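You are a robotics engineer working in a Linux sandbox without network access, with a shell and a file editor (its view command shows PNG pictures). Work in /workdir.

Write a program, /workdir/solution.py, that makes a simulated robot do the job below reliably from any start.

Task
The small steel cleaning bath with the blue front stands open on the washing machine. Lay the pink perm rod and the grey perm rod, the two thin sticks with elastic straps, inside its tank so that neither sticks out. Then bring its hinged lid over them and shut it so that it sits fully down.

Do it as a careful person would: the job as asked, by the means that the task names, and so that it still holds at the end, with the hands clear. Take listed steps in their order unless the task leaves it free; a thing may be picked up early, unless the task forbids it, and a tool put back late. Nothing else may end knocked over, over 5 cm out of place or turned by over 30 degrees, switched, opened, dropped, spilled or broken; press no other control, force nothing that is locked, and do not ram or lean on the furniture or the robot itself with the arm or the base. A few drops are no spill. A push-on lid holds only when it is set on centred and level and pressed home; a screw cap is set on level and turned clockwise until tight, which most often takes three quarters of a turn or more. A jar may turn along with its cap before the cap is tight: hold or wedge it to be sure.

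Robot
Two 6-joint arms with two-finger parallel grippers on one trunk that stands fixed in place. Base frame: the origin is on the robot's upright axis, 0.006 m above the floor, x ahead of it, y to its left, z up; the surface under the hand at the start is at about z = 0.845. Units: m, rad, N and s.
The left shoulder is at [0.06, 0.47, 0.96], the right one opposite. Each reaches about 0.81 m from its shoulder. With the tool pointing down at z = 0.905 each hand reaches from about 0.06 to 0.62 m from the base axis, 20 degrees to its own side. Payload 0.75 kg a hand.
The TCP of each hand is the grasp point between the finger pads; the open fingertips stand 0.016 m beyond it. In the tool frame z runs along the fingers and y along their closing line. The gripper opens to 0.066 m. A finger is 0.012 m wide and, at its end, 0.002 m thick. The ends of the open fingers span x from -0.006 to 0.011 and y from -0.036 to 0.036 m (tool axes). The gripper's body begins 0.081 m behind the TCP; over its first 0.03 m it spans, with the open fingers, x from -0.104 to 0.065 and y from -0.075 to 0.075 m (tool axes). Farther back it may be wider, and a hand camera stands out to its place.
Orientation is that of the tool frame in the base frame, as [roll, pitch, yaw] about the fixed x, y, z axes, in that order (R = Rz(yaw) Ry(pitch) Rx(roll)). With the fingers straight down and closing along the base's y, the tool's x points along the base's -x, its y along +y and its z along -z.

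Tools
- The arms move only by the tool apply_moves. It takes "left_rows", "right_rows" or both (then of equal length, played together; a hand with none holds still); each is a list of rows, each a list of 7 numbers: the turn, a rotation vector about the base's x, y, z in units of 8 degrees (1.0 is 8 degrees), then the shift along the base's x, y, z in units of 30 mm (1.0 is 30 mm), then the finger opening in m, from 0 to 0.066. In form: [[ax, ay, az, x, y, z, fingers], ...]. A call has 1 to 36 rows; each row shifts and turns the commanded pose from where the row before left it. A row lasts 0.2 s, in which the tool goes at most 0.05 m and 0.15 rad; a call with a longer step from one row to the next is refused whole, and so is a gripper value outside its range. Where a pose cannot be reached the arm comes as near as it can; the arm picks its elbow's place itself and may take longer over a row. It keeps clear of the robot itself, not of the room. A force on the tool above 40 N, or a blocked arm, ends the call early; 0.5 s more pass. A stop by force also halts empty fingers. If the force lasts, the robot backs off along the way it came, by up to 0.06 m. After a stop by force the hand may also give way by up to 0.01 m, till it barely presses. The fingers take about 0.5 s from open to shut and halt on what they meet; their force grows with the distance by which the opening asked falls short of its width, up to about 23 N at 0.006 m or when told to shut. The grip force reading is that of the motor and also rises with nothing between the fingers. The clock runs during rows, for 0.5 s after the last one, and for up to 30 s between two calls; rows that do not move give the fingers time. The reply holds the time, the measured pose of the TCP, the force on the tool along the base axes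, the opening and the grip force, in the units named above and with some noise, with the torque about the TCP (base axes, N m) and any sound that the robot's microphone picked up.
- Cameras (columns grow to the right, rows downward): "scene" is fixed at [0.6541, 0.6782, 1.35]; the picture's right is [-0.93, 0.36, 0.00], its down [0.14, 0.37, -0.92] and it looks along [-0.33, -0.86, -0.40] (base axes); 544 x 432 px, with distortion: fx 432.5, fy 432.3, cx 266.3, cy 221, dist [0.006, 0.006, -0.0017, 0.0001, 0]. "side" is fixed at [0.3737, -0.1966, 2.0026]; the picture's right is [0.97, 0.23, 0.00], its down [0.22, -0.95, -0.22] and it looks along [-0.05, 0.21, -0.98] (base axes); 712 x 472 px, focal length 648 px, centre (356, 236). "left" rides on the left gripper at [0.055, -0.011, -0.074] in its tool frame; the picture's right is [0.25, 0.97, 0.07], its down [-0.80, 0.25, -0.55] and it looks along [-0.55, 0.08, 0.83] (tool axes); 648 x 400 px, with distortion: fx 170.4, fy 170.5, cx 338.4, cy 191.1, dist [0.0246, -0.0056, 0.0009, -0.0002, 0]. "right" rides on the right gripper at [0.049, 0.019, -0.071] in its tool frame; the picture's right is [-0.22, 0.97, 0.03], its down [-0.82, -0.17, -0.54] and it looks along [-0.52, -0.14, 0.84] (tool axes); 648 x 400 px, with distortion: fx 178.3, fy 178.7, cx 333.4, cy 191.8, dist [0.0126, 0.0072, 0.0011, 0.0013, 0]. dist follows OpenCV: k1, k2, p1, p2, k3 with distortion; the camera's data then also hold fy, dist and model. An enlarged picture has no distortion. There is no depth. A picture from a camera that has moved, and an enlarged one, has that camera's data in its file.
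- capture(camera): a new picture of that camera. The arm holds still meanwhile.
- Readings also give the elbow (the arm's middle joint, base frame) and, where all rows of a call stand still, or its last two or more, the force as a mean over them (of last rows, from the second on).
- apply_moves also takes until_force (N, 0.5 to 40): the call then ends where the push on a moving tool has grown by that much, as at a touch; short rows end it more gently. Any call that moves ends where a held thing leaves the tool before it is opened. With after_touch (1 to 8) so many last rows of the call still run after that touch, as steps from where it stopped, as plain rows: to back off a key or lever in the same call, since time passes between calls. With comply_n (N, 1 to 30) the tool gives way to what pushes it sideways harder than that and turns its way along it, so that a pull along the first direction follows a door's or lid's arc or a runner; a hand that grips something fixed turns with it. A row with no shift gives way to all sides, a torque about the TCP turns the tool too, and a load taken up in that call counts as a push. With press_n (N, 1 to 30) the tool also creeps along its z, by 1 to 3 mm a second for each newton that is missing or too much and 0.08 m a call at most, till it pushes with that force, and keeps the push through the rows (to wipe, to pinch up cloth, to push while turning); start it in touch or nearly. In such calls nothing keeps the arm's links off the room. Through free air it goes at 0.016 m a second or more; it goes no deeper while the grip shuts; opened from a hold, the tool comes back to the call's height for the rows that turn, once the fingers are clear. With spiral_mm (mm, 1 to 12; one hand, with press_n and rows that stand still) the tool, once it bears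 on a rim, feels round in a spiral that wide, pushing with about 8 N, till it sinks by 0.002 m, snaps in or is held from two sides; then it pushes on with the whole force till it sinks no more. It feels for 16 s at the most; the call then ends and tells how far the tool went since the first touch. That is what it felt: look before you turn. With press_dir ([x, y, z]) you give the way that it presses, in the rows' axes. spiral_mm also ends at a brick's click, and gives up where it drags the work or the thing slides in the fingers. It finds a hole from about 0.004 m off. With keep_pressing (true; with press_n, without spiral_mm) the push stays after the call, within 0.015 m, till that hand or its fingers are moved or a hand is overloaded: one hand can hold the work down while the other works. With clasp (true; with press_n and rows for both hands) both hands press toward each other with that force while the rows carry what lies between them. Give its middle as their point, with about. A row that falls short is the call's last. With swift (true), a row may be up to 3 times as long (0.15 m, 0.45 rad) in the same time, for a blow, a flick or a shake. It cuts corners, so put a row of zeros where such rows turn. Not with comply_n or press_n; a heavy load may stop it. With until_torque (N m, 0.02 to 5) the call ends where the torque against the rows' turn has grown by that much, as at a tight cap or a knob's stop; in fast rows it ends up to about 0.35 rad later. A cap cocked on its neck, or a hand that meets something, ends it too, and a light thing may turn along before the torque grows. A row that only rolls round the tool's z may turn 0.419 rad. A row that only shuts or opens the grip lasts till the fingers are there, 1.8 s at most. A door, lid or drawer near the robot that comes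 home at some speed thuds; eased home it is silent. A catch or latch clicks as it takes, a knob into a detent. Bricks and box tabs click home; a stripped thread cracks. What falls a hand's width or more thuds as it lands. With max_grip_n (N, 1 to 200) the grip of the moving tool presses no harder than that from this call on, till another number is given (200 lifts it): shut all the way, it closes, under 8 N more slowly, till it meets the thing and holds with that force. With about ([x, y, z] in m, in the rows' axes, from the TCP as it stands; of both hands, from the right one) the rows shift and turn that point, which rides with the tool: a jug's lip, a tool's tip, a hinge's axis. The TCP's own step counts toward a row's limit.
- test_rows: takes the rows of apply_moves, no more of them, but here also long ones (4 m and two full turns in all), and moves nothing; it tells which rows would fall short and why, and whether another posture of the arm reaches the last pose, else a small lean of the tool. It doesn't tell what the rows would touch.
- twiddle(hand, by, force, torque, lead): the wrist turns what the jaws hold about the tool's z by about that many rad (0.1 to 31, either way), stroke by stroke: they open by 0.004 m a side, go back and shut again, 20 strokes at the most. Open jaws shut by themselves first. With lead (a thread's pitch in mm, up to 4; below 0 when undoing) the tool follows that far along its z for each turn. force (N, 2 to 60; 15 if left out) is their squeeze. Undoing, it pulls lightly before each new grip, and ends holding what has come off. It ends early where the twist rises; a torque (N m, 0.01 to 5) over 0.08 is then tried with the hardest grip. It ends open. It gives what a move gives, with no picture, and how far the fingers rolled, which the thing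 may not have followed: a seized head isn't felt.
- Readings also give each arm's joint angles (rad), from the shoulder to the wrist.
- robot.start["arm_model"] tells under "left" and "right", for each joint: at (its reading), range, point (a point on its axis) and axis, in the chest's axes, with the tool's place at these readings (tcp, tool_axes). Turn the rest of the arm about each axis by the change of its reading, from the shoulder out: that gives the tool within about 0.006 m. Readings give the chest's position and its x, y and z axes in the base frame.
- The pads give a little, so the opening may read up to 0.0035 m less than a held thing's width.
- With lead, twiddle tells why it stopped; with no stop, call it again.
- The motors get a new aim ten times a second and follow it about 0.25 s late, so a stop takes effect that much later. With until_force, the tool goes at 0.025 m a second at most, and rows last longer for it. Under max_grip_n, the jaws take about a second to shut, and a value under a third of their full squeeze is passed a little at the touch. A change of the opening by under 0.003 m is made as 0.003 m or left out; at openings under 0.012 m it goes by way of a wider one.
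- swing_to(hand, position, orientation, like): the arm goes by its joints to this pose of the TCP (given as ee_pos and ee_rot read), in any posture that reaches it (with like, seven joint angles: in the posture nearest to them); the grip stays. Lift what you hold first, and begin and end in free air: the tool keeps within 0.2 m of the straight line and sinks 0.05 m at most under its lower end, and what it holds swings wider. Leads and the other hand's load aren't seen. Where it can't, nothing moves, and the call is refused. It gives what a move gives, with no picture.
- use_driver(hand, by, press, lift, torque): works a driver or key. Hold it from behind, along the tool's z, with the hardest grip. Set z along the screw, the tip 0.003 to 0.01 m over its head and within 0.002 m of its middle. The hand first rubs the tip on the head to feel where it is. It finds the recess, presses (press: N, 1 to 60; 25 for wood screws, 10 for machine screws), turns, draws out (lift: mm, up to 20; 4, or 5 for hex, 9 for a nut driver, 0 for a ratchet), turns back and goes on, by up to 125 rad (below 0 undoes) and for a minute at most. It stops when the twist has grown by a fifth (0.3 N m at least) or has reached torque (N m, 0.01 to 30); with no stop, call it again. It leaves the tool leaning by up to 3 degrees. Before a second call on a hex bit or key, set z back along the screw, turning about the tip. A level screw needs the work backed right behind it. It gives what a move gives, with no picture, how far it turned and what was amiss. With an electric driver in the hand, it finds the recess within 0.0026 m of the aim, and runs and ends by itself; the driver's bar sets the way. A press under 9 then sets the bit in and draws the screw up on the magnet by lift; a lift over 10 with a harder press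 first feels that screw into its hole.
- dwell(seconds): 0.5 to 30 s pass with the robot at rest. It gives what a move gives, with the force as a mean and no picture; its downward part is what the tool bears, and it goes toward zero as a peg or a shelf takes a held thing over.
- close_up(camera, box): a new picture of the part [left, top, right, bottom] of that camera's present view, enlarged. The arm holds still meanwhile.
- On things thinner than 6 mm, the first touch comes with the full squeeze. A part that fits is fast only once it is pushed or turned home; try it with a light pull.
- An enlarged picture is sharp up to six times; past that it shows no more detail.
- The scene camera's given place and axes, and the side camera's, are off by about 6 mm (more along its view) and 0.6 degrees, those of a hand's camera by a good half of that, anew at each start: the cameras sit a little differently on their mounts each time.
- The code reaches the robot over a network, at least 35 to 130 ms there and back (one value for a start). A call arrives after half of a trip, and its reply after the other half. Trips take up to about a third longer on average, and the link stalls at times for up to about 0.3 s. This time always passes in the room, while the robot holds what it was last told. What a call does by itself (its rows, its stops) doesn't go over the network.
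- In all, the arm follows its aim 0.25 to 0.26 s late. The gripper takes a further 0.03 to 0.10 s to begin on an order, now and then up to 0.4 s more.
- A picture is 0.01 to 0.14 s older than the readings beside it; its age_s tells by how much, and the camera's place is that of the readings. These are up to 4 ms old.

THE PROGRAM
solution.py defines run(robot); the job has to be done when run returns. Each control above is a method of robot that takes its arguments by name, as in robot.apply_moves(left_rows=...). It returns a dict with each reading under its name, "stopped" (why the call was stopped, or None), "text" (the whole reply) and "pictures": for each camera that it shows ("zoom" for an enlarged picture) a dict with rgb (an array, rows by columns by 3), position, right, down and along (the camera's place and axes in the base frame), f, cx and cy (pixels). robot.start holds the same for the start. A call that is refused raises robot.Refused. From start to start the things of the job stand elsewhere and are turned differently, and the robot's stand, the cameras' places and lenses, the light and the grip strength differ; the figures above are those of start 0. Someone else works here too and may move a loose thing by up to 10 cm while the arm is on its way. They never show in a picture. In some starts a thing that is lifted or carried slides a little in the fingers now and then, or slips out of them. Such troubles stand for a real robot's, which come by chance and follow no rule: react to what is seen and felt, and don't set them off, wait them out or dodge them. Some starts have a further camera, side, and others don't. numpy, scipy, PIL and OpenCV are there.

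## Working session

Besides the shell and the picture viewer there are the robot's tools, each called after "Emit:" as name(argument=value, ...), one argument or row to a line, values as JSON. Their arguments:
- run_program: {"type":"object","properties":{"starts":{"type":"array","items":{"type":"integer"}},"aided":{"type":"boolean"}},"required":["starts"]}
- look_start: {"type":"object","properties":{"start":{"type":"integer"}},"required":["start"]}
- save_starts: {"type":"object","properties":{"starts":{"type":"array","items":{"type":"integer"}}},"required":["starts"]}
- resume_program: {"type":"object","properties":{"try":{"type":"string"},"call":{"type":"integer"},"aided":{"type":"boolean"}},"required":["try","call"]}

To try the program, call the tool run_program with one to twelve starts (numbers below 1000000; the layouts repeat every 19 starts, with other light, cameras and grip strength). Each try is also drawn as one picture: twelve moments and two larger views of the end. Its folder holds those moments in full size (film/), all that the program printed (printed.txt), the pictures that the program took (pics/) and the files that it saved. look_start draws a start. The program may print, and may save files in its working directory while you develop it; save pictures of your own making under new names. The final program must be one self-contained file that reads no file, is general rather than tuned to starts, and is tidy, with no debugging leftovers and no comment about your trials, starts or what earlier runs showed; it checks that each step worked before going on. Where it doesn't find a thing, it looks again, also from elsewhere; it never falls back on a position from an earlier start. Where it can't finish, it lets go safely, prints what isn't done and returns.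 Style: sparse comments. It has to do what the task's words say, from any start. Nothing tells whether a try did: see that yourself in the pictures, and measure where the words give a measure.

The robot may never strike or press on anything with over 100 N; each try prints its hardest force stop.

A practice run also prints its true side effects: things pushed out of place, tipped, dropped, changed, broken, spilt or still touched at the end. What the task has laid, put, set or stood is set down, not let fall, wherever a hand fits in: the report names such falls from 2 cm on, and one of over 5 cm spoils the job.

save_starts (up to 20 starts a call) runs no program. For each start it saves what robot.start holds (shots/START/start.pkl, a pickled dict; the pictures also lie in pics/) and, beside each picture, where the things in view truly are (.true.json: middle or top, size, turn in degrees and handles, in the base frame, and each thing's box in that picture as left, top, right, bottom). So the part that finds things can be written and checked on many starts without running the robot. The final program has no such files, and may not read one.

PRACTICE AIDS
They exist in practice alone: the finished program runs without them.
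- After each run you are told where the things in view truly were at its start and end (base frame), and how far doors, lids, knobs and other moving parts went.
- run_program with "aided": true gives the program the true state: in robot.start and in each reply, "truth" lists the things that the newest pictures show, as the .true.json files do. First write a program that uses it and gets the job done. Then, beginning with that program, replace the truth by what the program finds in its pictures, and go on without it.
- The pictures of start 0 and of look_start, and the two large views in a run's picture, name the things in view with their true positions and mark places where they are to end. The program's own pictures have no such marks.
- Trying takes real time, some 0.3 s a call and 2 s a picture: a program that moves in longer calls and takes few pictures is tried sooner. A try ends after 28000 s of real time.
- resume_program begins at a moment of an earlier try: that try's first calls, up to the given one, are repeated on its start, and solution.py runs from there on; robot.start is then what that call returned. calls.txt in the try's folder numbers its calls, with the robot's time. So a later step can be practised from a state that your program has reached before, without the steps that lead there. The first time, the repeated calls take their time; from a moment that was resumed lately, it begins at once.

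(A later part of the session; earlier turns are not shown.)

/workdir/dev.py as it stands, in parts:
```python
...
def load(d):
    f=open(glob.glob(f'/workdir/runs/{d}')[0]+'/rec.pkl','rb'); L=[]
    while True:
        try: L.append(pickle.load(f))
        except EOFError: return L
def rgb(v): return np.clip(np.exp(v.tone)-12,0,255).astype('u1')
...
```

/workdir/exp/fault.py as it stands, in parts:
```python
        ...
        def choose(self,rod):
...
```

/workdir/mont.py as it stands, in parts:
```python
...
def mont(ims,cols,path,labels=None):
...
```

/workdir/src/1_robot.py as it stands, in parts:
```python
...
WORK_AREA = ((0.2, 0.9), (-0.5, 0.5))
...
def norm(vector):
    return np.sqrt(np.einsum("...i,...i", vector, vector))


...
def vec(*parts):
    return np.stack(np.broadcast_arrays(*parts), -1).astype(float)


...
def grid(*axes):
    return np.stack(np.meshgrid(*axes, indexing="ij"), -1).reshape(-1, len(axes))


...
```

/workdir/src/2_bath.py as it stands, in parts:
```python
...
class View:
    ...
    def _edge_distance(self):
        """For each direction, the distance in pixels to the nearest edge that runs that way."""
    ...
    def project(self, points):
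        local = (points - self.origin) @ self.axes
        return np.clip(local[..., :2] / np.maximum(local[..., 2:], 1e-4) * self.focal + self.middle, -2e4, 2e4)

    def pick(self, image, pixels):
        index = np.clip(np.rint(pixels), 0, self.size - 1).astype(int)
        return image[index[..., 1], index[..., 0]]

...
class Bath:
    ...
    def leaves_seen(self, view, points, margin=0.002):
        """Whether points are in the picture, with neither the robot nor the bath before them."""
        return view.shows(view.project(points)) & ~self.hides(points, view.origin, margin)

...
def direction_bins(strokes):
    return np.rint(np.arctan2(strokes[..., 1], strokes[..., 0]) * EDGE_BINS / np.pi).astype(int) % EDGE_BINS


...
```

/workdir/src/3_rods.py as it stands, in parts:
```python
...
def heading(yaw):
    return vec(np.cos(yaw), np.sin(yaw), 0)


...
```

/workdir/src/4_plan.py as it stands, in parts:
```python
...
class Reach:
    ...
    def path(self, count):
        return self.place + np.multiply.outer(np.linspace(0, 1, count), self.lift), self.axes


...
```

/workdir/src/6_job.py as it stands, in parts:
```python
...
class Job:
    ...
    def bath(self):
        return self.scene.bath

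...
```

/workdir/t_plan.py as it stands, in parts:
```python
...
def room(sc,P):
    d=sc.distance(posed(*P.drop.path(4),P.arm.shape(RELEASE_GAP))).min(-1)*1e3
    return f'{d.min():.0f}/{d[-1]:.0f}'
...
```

View /workdir/v/a.png

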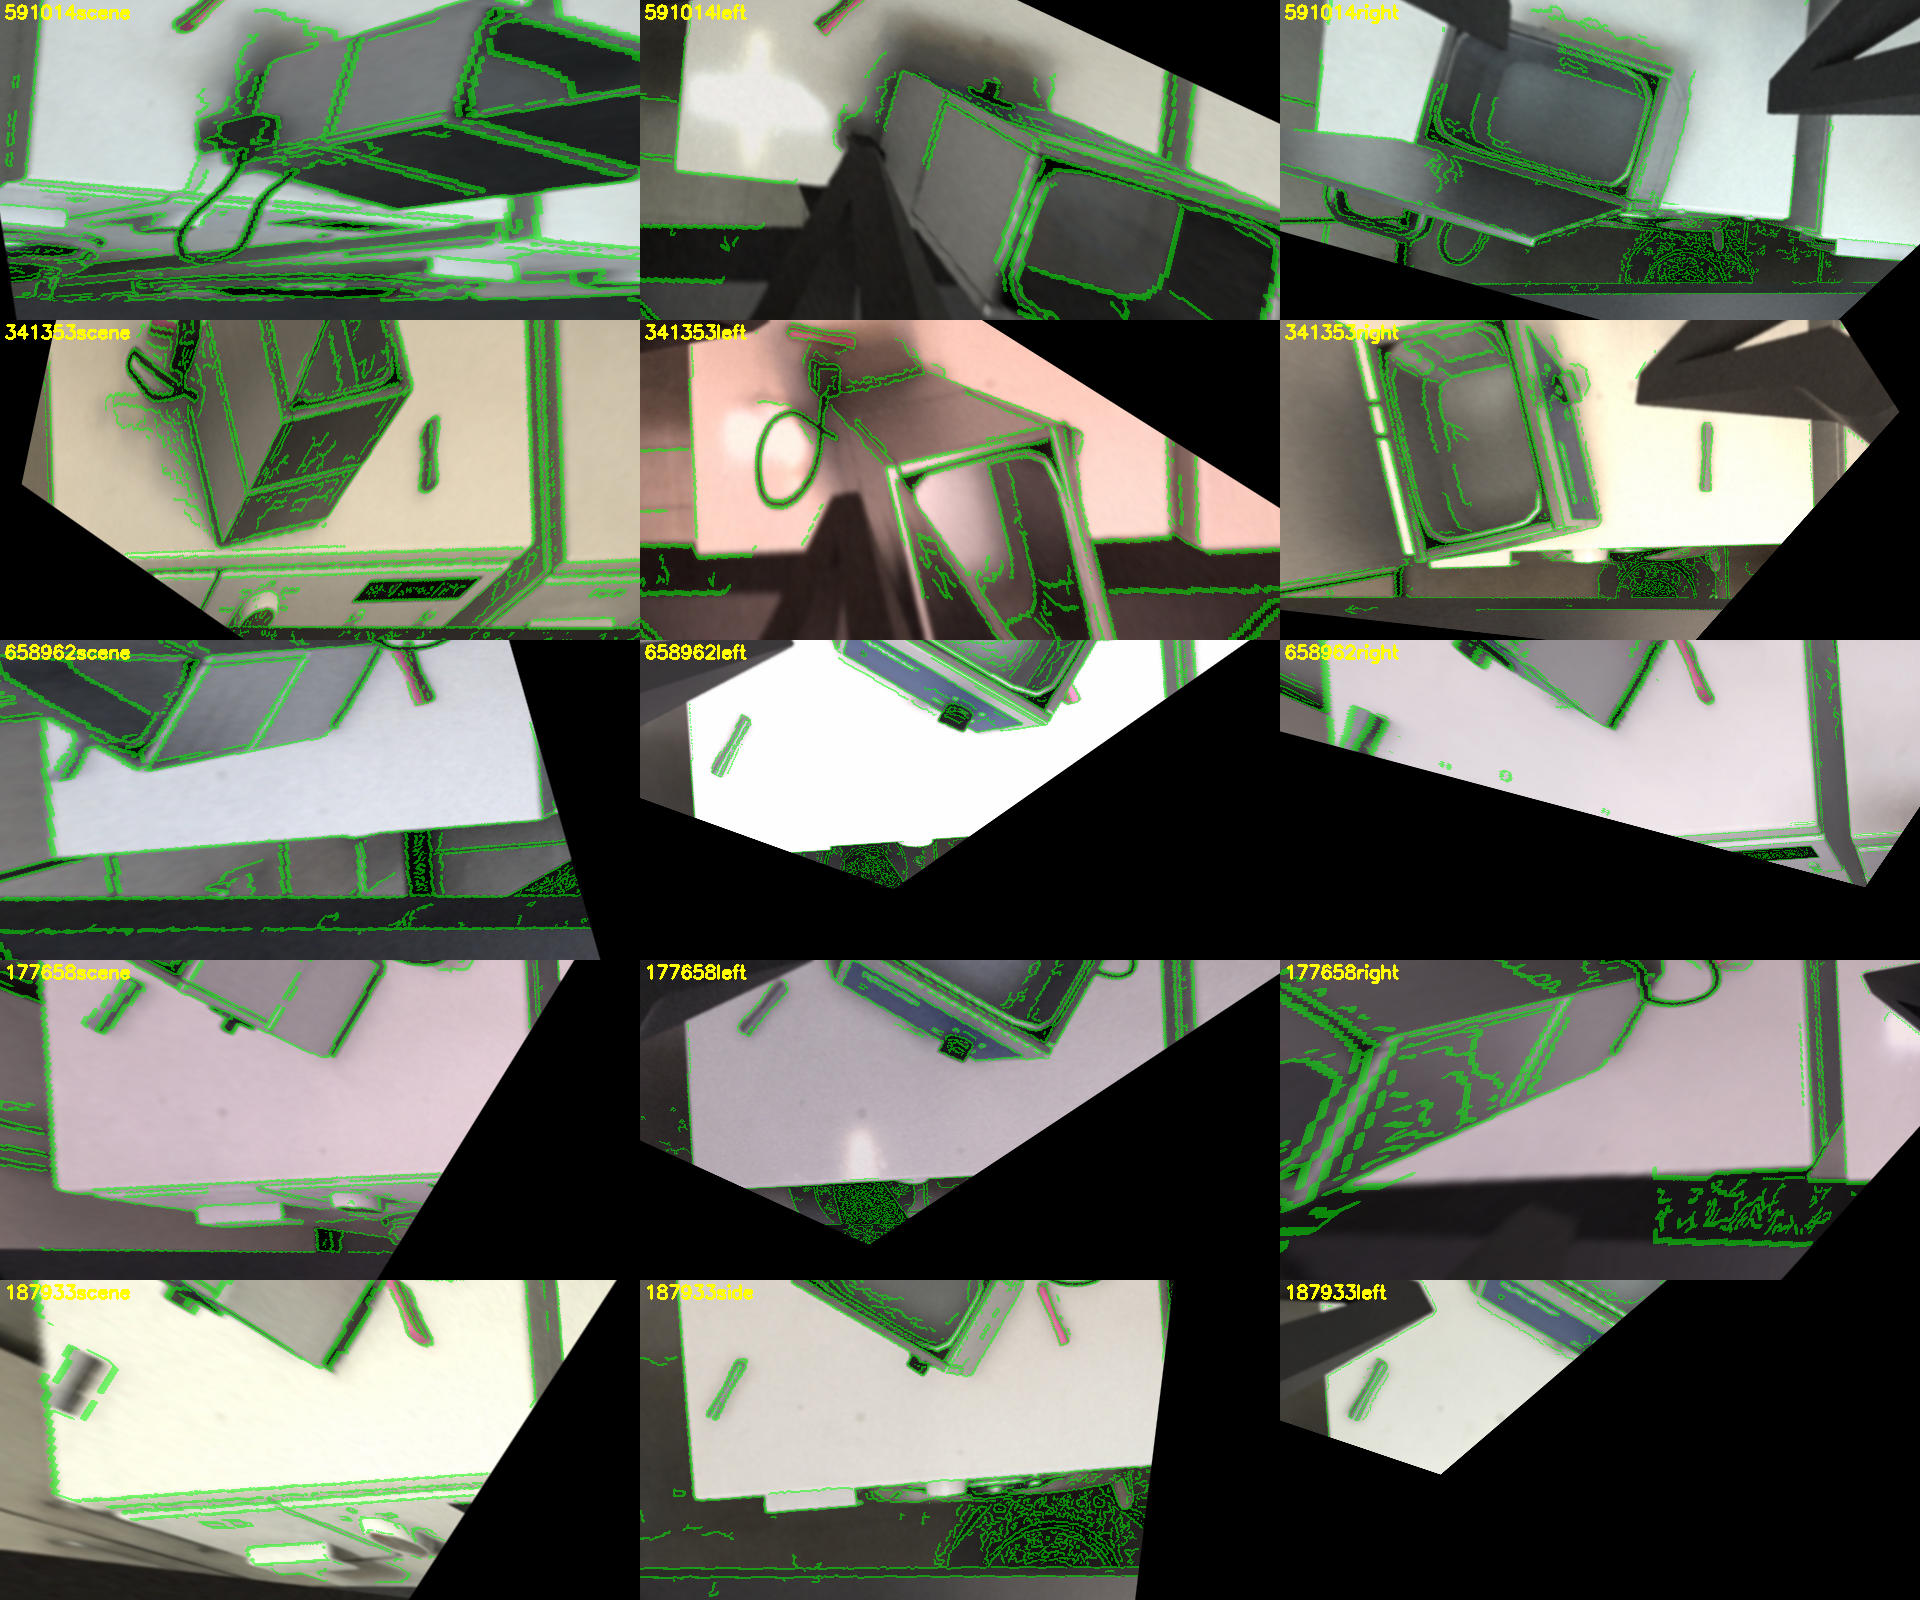

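```bash
cd /workdir; export OMP_NUM_THREADS=1 OPENBLAS_NUM_THREADS=1; sed -n 221,258p src/2_bath.py
cat > exp/top2.py <<'E'
import sys; sys.path.insert(0,'/workdir')
from dev import *
from scipy import ndimage
class R: pass
def find_brinks(views, bath):
    """The near, left and right edge of the top: the first long, straight edges on the way out from the bath."""
    step = 0.004
    points = grid(*[np.arange(*span, step) for span in WORK_AREA], [bath.z])
    seen = [bath.leaves_seen(view, points, 0.008) for view in views]
    sides, skews = np.radians([90, 180, 270]), np.radians(np.arange(-15, 15.1, 0.75))
    support = np.zeros((len(skews), len(sides), 250))
    for k, side in enumerate(sides):
        votes = 0
        for view, shown in zip(views, seen):
            pixels = view.project(points)
            bins = direction_bins(view.project(points + step * heading(side + np.pi / 2)) - pixels)
            distances = np.choose(bins, view.pick(np.moveaxis(view.edge_distance, 0, -1), pixels).T)
            votes += shown & (distances < 1 + 0.5 * norm(view.project(points + step * heading(side)) - pixels))
        for j, outward in enumerate(heading(side + skews)):
            lines = np.rint((points - bath.foot) @ outward / step).clip(0).astype(int)
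            support[j, k] = np.bincount(lines, votes, 250) / (np.bincount(lines, sum(seen), 250) + 0.2 / step)
    best = support.max(-1).sum(-1).argmax()
    first = (support[best] > 0.6 * support[best].max(-1, keepdims=True)).argmax(-1)
    outward = heading(sides + skews[best])
    return outward, outward @ bath.foot + step * first, support[best]
def rect(v,b):
    xs=np.arange(0.8,0.2,-0.0025); ys=np.arange(0.4,-0.4,-0.0025)
    return cv2.remap(rgb(v),v.project(vec(xs[:,None],ys[None,:],b.z)).astype('f4'),None,cv2.INTER_LINEAR)
def panel(views,b):
    im=rect(views[0],b).copy(); t=time.time(); N,D,S=find_brinks(views,b); t=time.time()-t
    for n,d in zip(N,D):
        a=np.cross(Z,n); P=[n*d+a*s for s in(-1,1)]
        cv2.line(im,*[(int((0.4-p[1])/.0025),int((0.8-p[0])/.0025)) for p in P],(255,0,0),1)
    F=(S>.6*S.max(-1,keepdims=True)).argmax(-1)
    return im,'%.2fs'%t,np.round(D,3),'w %.3f'%(D[0]+D[2]),S.max(-1).round(2),np.array([s[:max(f-3,1)].max() for s,f in zip(S,F)]).round(2)
if __name__=='__main__':
  I=[];Lb=[]
  for f in sorted(glob.glob('/workdir/states/*')):
    j,rod=pickle.load(open(f,'rb')); im,*w=panel(list(j.overviews.values()),j.bath); I.append(im); Lb.append(f.split('start')[1][:-4]); print(Lb[-1],*w)
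  mont(I,6,'/workdir/v/a.png',Lb)
E
python exp/top2.py
```

```text
def direction_bins(strokes):
    return np.rint(np.arctan2(strokes[..., 1], strokes[..., 0]) * EDGE_BINS / np.pi).astype(int) % EDGE_BINS


def edge_match(bath, view):
    """The share of the bath's visible edges found in the picture, and their visible length in metres."""
    pixels, strokes, seen = bath.edges_in(view)
    scale = view.scale(bath.top)
    column, row = np.rint(pixels[seen]).astype(int).T
    miss = view.edge_distance[direction_bins(strokes[seen]), row, column]
    lengths = np.minimum(norm(strokes[seen]) / scale, 0.014)
    found = lengths @ np.exp(-0.5 * (miss / max(1.2, 0.0015 * scale)) ** 2)
    return found / (lengths.sum() + 0.05), lengths.sum()


def shows_bath(view, bath):
    share, length = edge_match(bath, view)
    return (share - 0.48) * length > 0.09


def nearest_edges(bath, view, reach):
    """For each edge point the picture's edge next to it: its pixel, its normal and a weight."""
    pixels, strokes, seen = bath.edges_in(view)
    scale = view.scale(bath.top)
    along = unit(strokes)
    normals = along[:, ::-1] * [-1, 1]
    spread = max(1.2, reach * scale)
    steps = np.linspace(-2 * spread, 2 * spread, 2 * int(max(8, 2 * spread)) + 1)
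    slopes = view.blend(view.slope, pixels[:, None] + steps[:, None] * normals[:, None])
    strength = np.maximum(np.abs((slopes * normals[:, None]).sum(-1))
                          - 2 * np.abs((slopes * along[:, None]).sum(-1)), 0)
    crest = (strength >= np.roll(strength, 1, 1)) & (strength >= np.roll(strength, -1, 1))
    merit = crest * strength ** 2 / (strength ** 2 + (1.5 * view.faint) ** 2) * np.exp(-0.5 * (steps / spread) ** 2)
    weights = seen * merit.max(1) * np.minimum(norm(strokes) / scale / 0.012, 1)
    noise = max(1.5, 0.002 * scale)
    return pixels + steps[merit.argmax(1), None] * normals, normals * np.sqrt(weights)[:, None] / noise

Traceback (most recent call last):
  File "/workdir/exp/top2.py", line 39, in <module>
    j,rod=pickle.load(open(f,'rb')); im,*w=panel(list(j.overviews.values()),j.bath); I.append(im); Lb.append(f.split('start')[1][:-4]); print(Lb[-1],*w)
                                           ~~~~~^^^^^^^^^^^^^^^^^^^^^^^^^^^^^^^^^^^
  File "/workdir/exp/top2.py", line 30, in panel
    im=rect(views[0],b).copy(); t=time.time(); N,D,S=find_brinks(views,b); t=time.time()-t
                                                     ~~~~~~~~~~~^^^^^^^^^
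  File "/workdir/exp/top2.py", line 17, in find_brinks
    distances = np.choose(bins, view.pick(np.moveaxis(view.edge_distance, 0, -1), pixels).T)
                                          ~~~~~~~~~~~^^^^^^^^^^^^^^^^^^^^^^^^^^^
numpy.exceptions.AxisError: source: axis 0 is out of bounds for array of dimension 0
```

View /workdir/v/a.png

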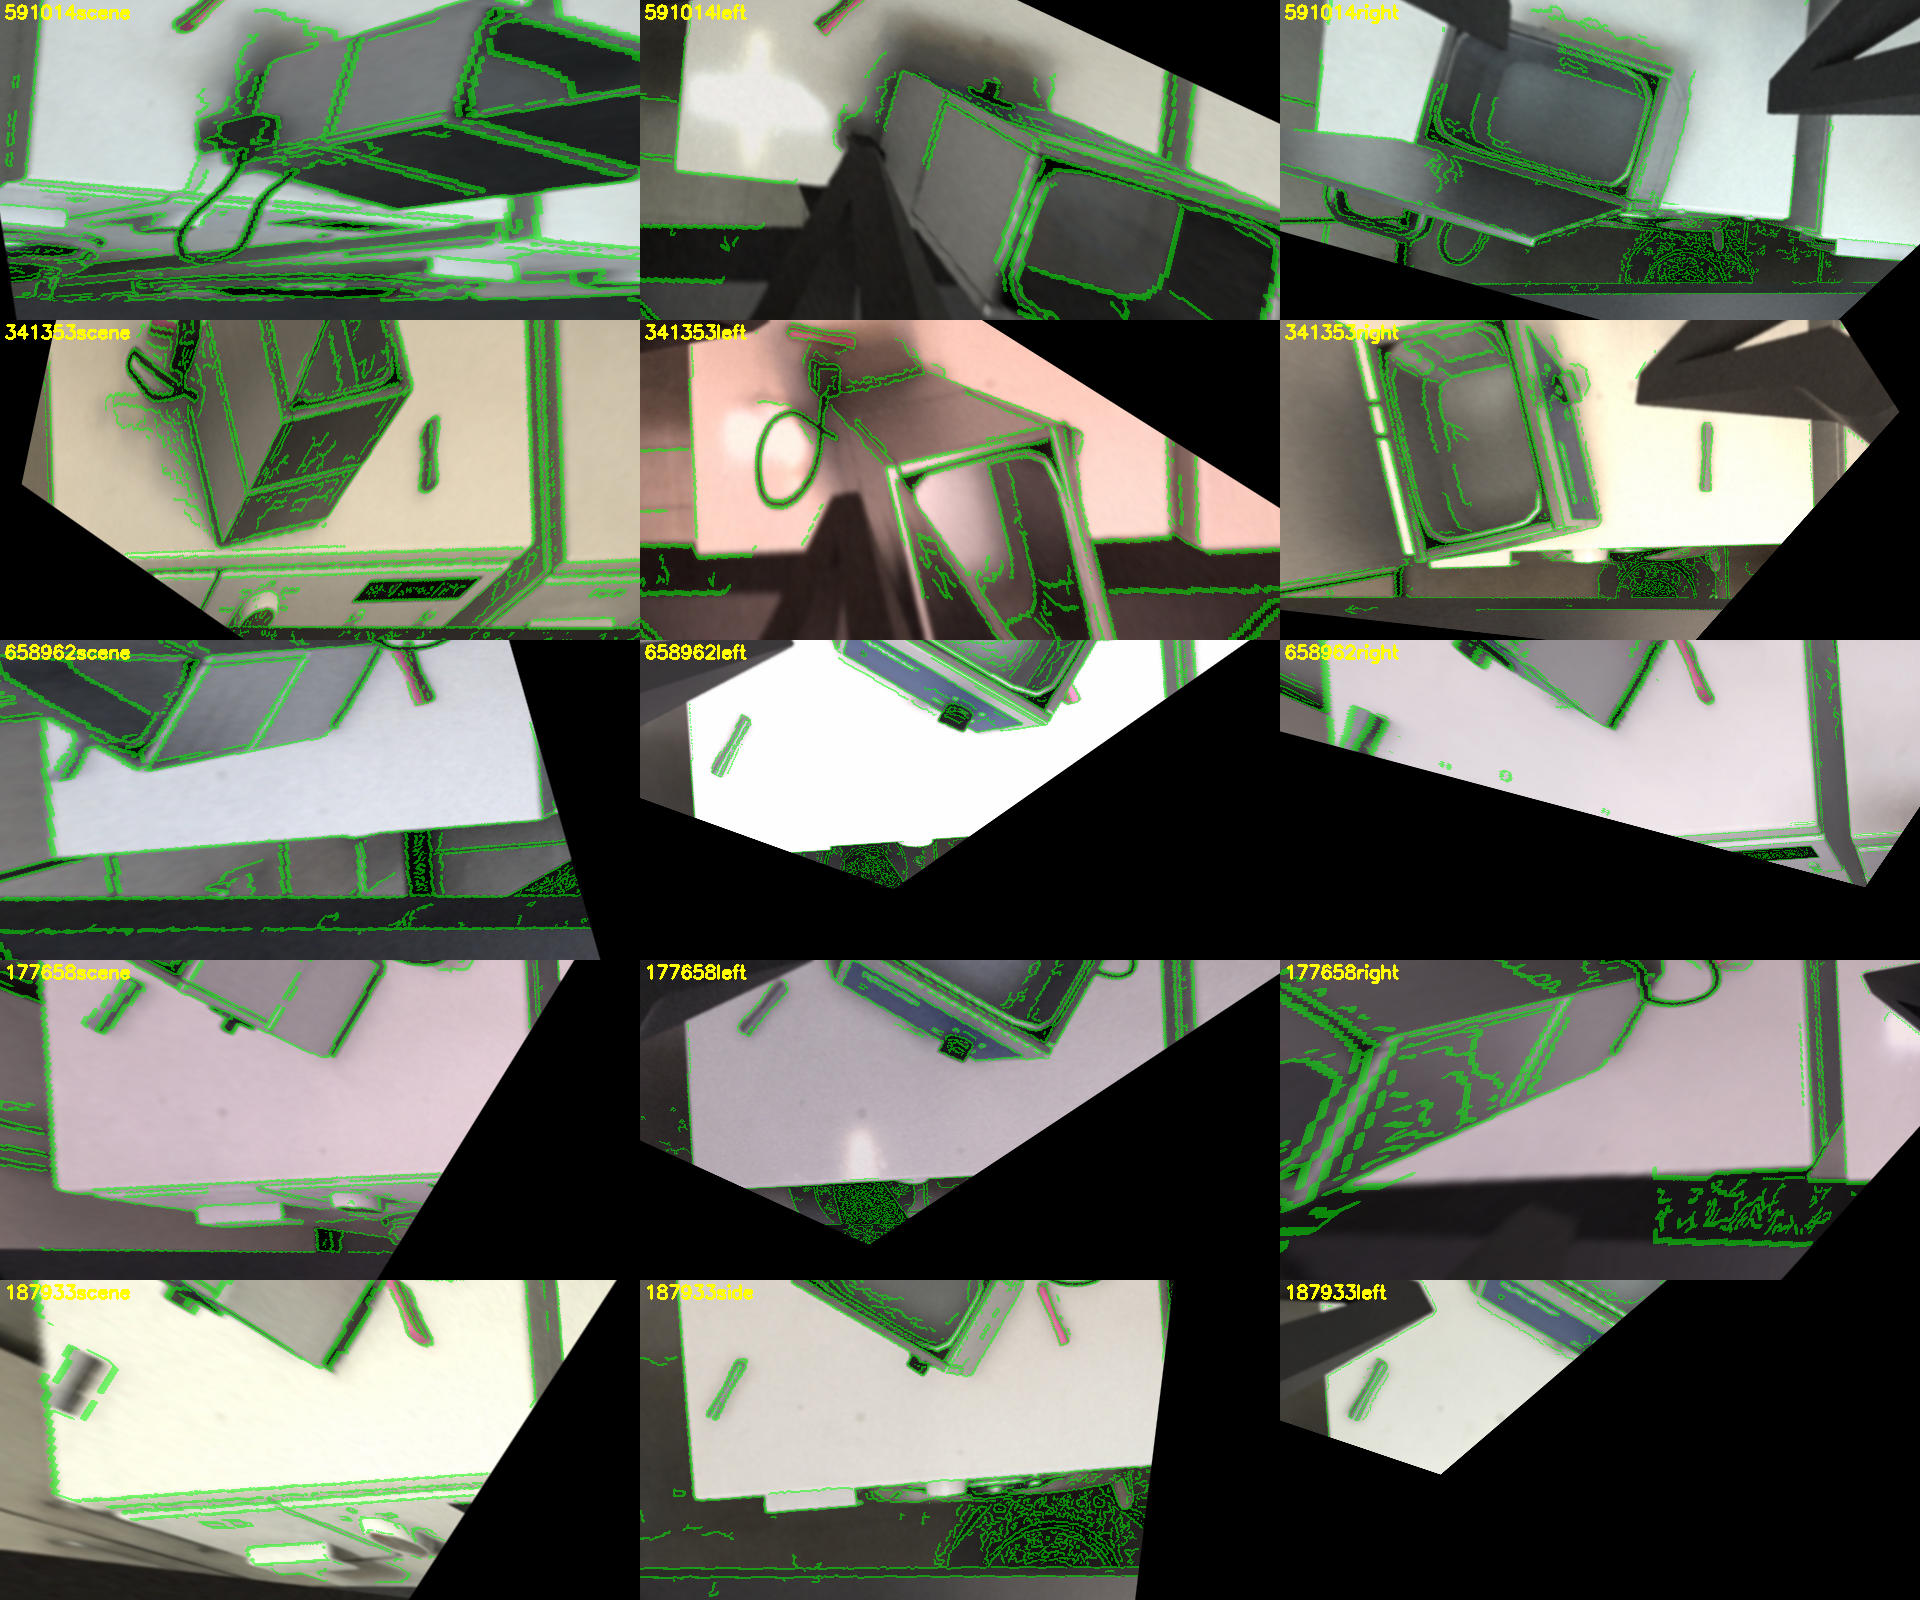

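```bash
cd /workdir; export OMP_NUM_THREADS=1 OPENBLAS_NUM_THREADS=1; rm v/a.png; sed -i 's/^def panel(views,b):/def panel(views,b):\n    for v in views: v.edge_distance=v._edge_distance()/' exp/top2.py; python exp/top2.py
```

```text
446527_23 0.18s [ 0.312 -0.275  0.284] w 0.596 [0.61 0.55 0.65] [0.15 0.11 0.13]
60223_17 0.18s [ 0.382 -0.296  0.214] w 0.596 [0.65 0.51 0.57] [0.16 0.07 0.2 ]
117287_23 0.18s [ 0.401 -0.298  0.195] w 0.596 [0.63 0.46 0.63] [0.15 0.06 0.06]
187933_27 0.17s [ 0.308 -0.302  0.292] w 0.600 [0.64 0.54 0.75] [0.11 0.1  0.18]
667374_30 0.18s [ 0.324 -0.269  0.272] w 0.596 [0.68 0.44 0.66] [0.18 0.09 0.16]
90294_18 0.19s [ 0.327 -0.279  0.269] w 0.596 [0.55 0.6  0.66] [0.11 0.09 0.19]
13615_28 0.16s [ 0.288 -0.326  0.312] w 0.600 [0.65 0.52 0.73] [0.13 0.09 0.14]
177658_28 0.16s [ 0.314 -0.278  0.282] w 0.596 [0.48 0.62 0.73] [0.16 0.1  0.15]
335028_28 0.16s [ 0.391 -0.266  0.205] w 0.596 [0.43 0.54 0.57] [0.21 0.1  0.16]
341353_33 0.16s [ 0.324 -0.265  0.268] w 0.592 [0.56 0.46 0.62] [0.12 0.1  0.13]
435639_24 0.16s [ 0.145 -0.293  0.303] w 0.448 [0.5  0.61 0.56] [0.11 0.08 0.14]
466729_32 0.16s [ 0.42  -0.307  0.172] w 0.592 [0.73 0.64 0.57] [0.12 0.19 0.16]
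475314_29 0.16s [ 0.346 -0.358  0.258] w 0.604 [0.76 0.46 0.58] [0.15 0.24 0.2 ]
591014_29 0.15s [ 0.389 -0.295  0.207] w 0.596 [0.32 0.48 0.65] [0.12 0.09 0.06]
600947_31 0.16s [ 0.317 -0.291  0.275] w 0.592 [0.73 0.51 0.59] [0.31 0.13 0.1 ]
658962_29 0.16s [ 0.307 -0.305  0.289] w 0.596 [0.54 0.54 0.64] [0.14 0.12 0.13]
818770_32 0.15s [ 0.217 -0.298  0.383] w 0.600 [0.62 0.57 0.51] [0.11 0.1  0.1 ]
829887_21 0.16s [ 0.291 -0.284  0.293] w 0.584 [0.56 0.46 0.48] [0.21 0.07 0.18]
972852_119 0.18s [ 0.222 -0.308  0.374] w 0.596 [0.58 0.4  0.47] [0.16 0.06 0.13]
972852_26 0.19s [ 0.217 -0.307  0.379] w 0.596 [0.49 0.39 0.55] [0.13 0.05 0.11]
972852_65 0.19s [ 0.217 -0.303  0.379] w 0.596 [0.56 0.4  0.53] [0.15 0.05 0.11]
```

View /workdir/v/a.png

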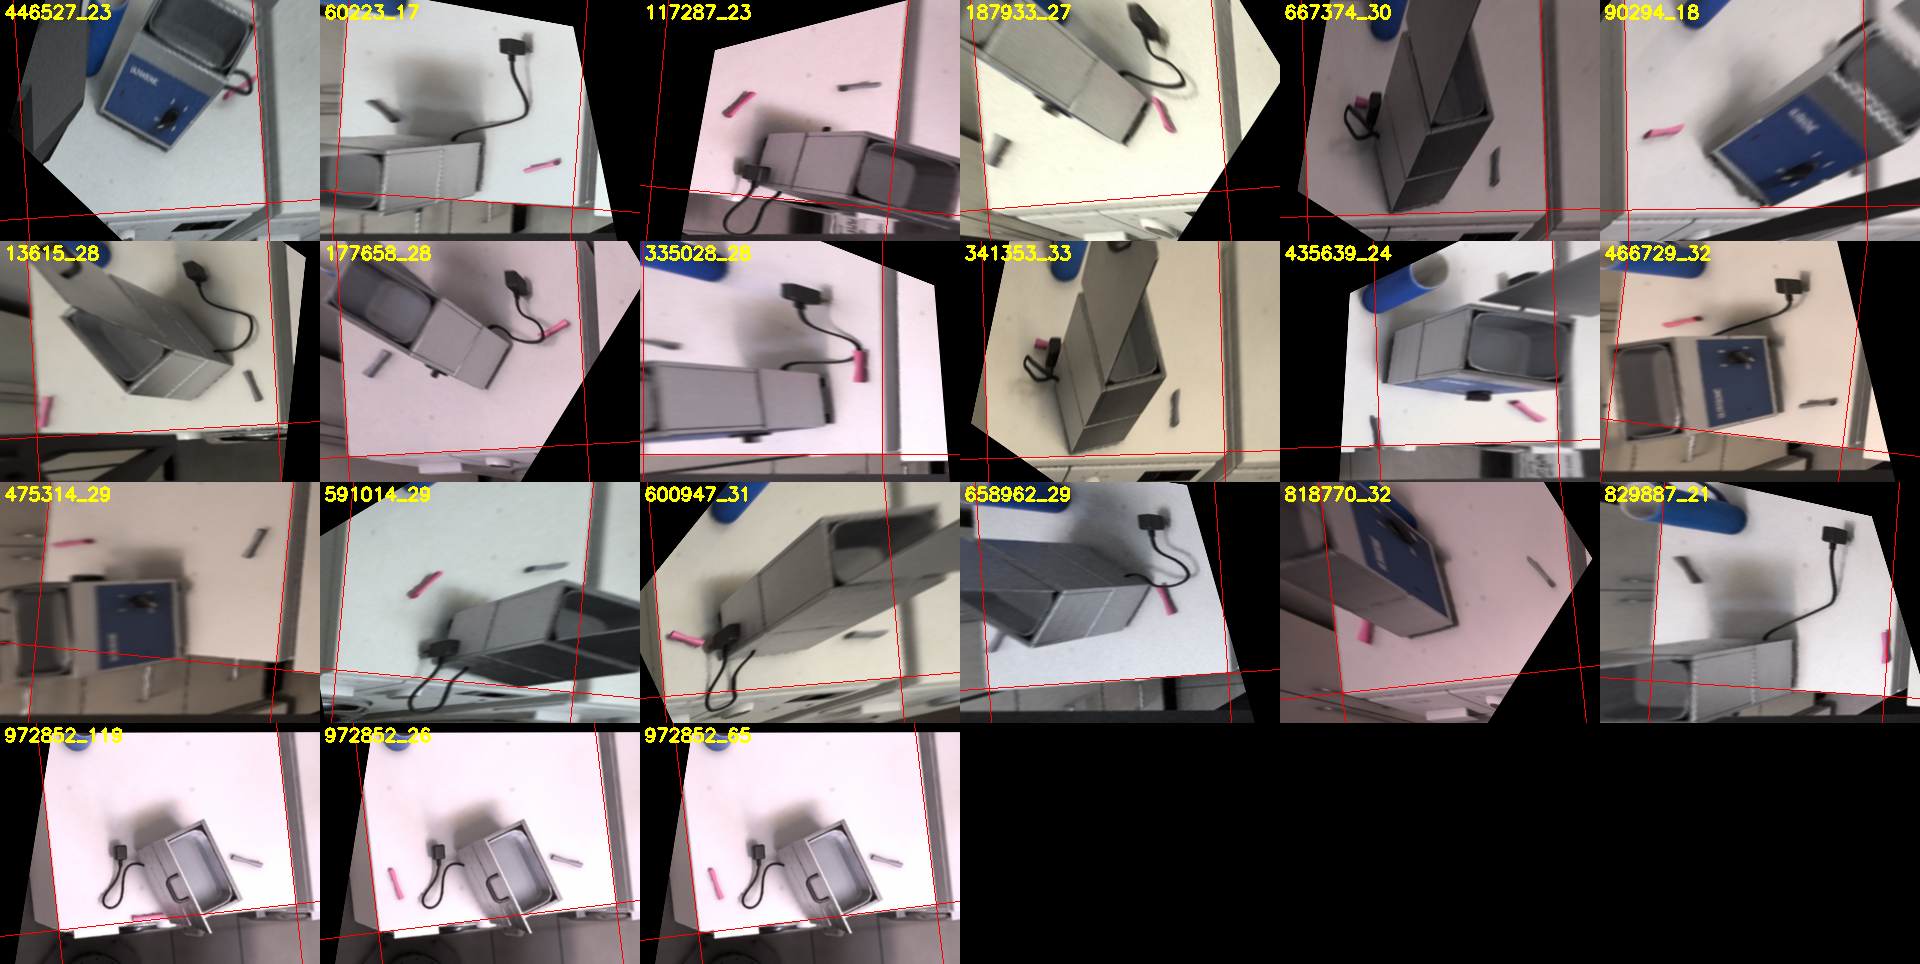

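```bash
cd /workdir; export OMP_NUM_THREADS=1 OPENBLAS_NUM_THREADS=1; grep -h "hover off\|touch\| gap" runs/018_start13615/log.txt runs/018_start829887/log.txt | cut -c1-120
cat > exp/carry.py <<'E'
exec(open('/workdir/exp/top2.py').read().split("if __name__")[0])
for f in sorted(glob.glob('/workdir/states/018*')):
    j,rod=pickle.load(open(f,'rb')); V=list(j.overviews.values())
    for v in V: v.edge_distance=v._edge_distance()
    N,D,S=find_brinks(V,j.bath); D[0]=.596-D[2]
    L=load(os.path.basename(f).rsplit('_',1)[0]); out=[]; last={}
    for name,k,o in L:
        if name!='apply_moves': continue
        s=[x for x in k if x.endswith('rows')][0][:-5]; Rr=np.array(k[s+'_rows']); p=np.array(o[s+'_ee_pos'])
        if Rr[0,6]==0 and .003<o[s+'_finger_gap']<.017 and len(Rr)>10:
            P=last[s]+np.cumsum(Rr[:,3:6],0)*.03; room=(D-P@N.T).min(1); out.append('%d>%d>%d h%d'%(room[0]*1e3,room.min()*1e3,room[-1]*1e3,(P[:,2].max()-j.bath.z)*1e3))
        last[s]=p
    print(f[-16:],out)
E
python exp/carry.py
```

```text
 31 193s hover off [-2.2  1.6  0. ] 0.1788 lean 0 fix [ 2.  -1.6  0.5]
 42 208s touch 0.002353
 43 211s gap 0.0112
 59 251s drop left 0.002207 [ 0.7 -1.1  2.2] gap 0.0112
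 83 361s hover off [-6.4 -2.1  0. ] 0.7611 lean 7 fix [6.5 2.5 2.5]
 85 366s hover off [-0.05  -0.424  0.   ] 0.05803 lean 7 fix [0.05  0.424 0.   ]
 95 381s touch 0.004998
 96 383s gap 0.0129
118 451s drop left -0.0003011 [ 0.481  0.568 -0.301] gap 0.0129
145 565s hover off [ 1.  -1.8  0. ] -0.1599 lean 7 fix [-1.   1.8  0.9]
155 582s touch 0.003723
156 584s gap 0.0112
175 649s drop left -0.0005618 [-2.2 -1.2 -0.6] gap 0.0112
 23 124s hover off [5.4 3.7 0. ] -0.5955 lean 0 fix [-6.  -3.5  2.8]
 25 130s hover off [-0.05   0.117  0.   ] 0.001168 lean 0 fix [ 0.042 -0.11   0.053]
 35 149s touch 0.005828
 36 152s gap 0.011
 56 219s drop left -6.285e-05 [-1.073  1.068 -0.063] gap 0.0109
 80 342s hover off [ 0.282 -0.295  0.   ] 0.004031 lean -22 fix [-1.3  0.1  2.1]
 90 360s touch 0.001665
 91 362s gap 0.0125
112 437s drop left 0.0007725 [0.498 0.207 0.773] gap 0.0125
tart13615_28.pkl ['22>22>41 h150', '44>44>131 h183', '133>133>167 h184', '167>158>162 h206', '47>47>157 h183', '157>148>177 h197']
art177658_28.pkl ['20>20>176 h193', '197>187>198 h204', '85>85>229 h166', '232>227>227 h197']
art335028_28.pkl ['-2>-2>102 h172', '107>107>121 h190', '122>120>120 h194', '84>83>95 h220', '102>99>124 h206']
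art341353_33.pkl ['111>107>107 h282', '110>80>80 h217', '89>70>70 h170', '75>70>70 h201']
art435639_24.pkl ['62>61>85 h134', '88>88>165 h182', '165>145>180 h200', '24>24>162 h171', '159>159>185 h178']
art466729_32.pkl ['157>58>66 h325', '71>71>78 h233', '62>62>164 h173', '164>163>165 h201']
art475314_29.pkl ['70>0>23 h313', '24>17>41 h247', '72>72>143 h161', '147>92>92 h179', '90>89>90 h208']
art591014_29.pkl ['168>113>113 h158', '119>93>93 h179', '101>101>150 h169', '151>117>117 h185', '115>86>86 h190']
art600947_31.pkl ['52>52>141 h176', '144>141>141 h185', '82>82>91 h125', '95>40>40 h144', '29>-26>-4 h357', '-3>-3>158 h371', '159>144>144 h209']
art658962_29.pkl ['126>46>46 h148', '56>56>240 h167', '245>245>245 h176', '91>91>239 h167', '238>237>237 h197']
art818770_32.pkl ['86>11>42 h193', '66>65>186 h183', '193>191>191 h207', '61>61>193 h160', '190>180>180 h193', '180>165>171 h203']
art829887_21.pkl ['4>4>55 h155', '55>49>54 h195', '53>53>62 h190', '92>51>51 h230', '58>45>66 h216']
```

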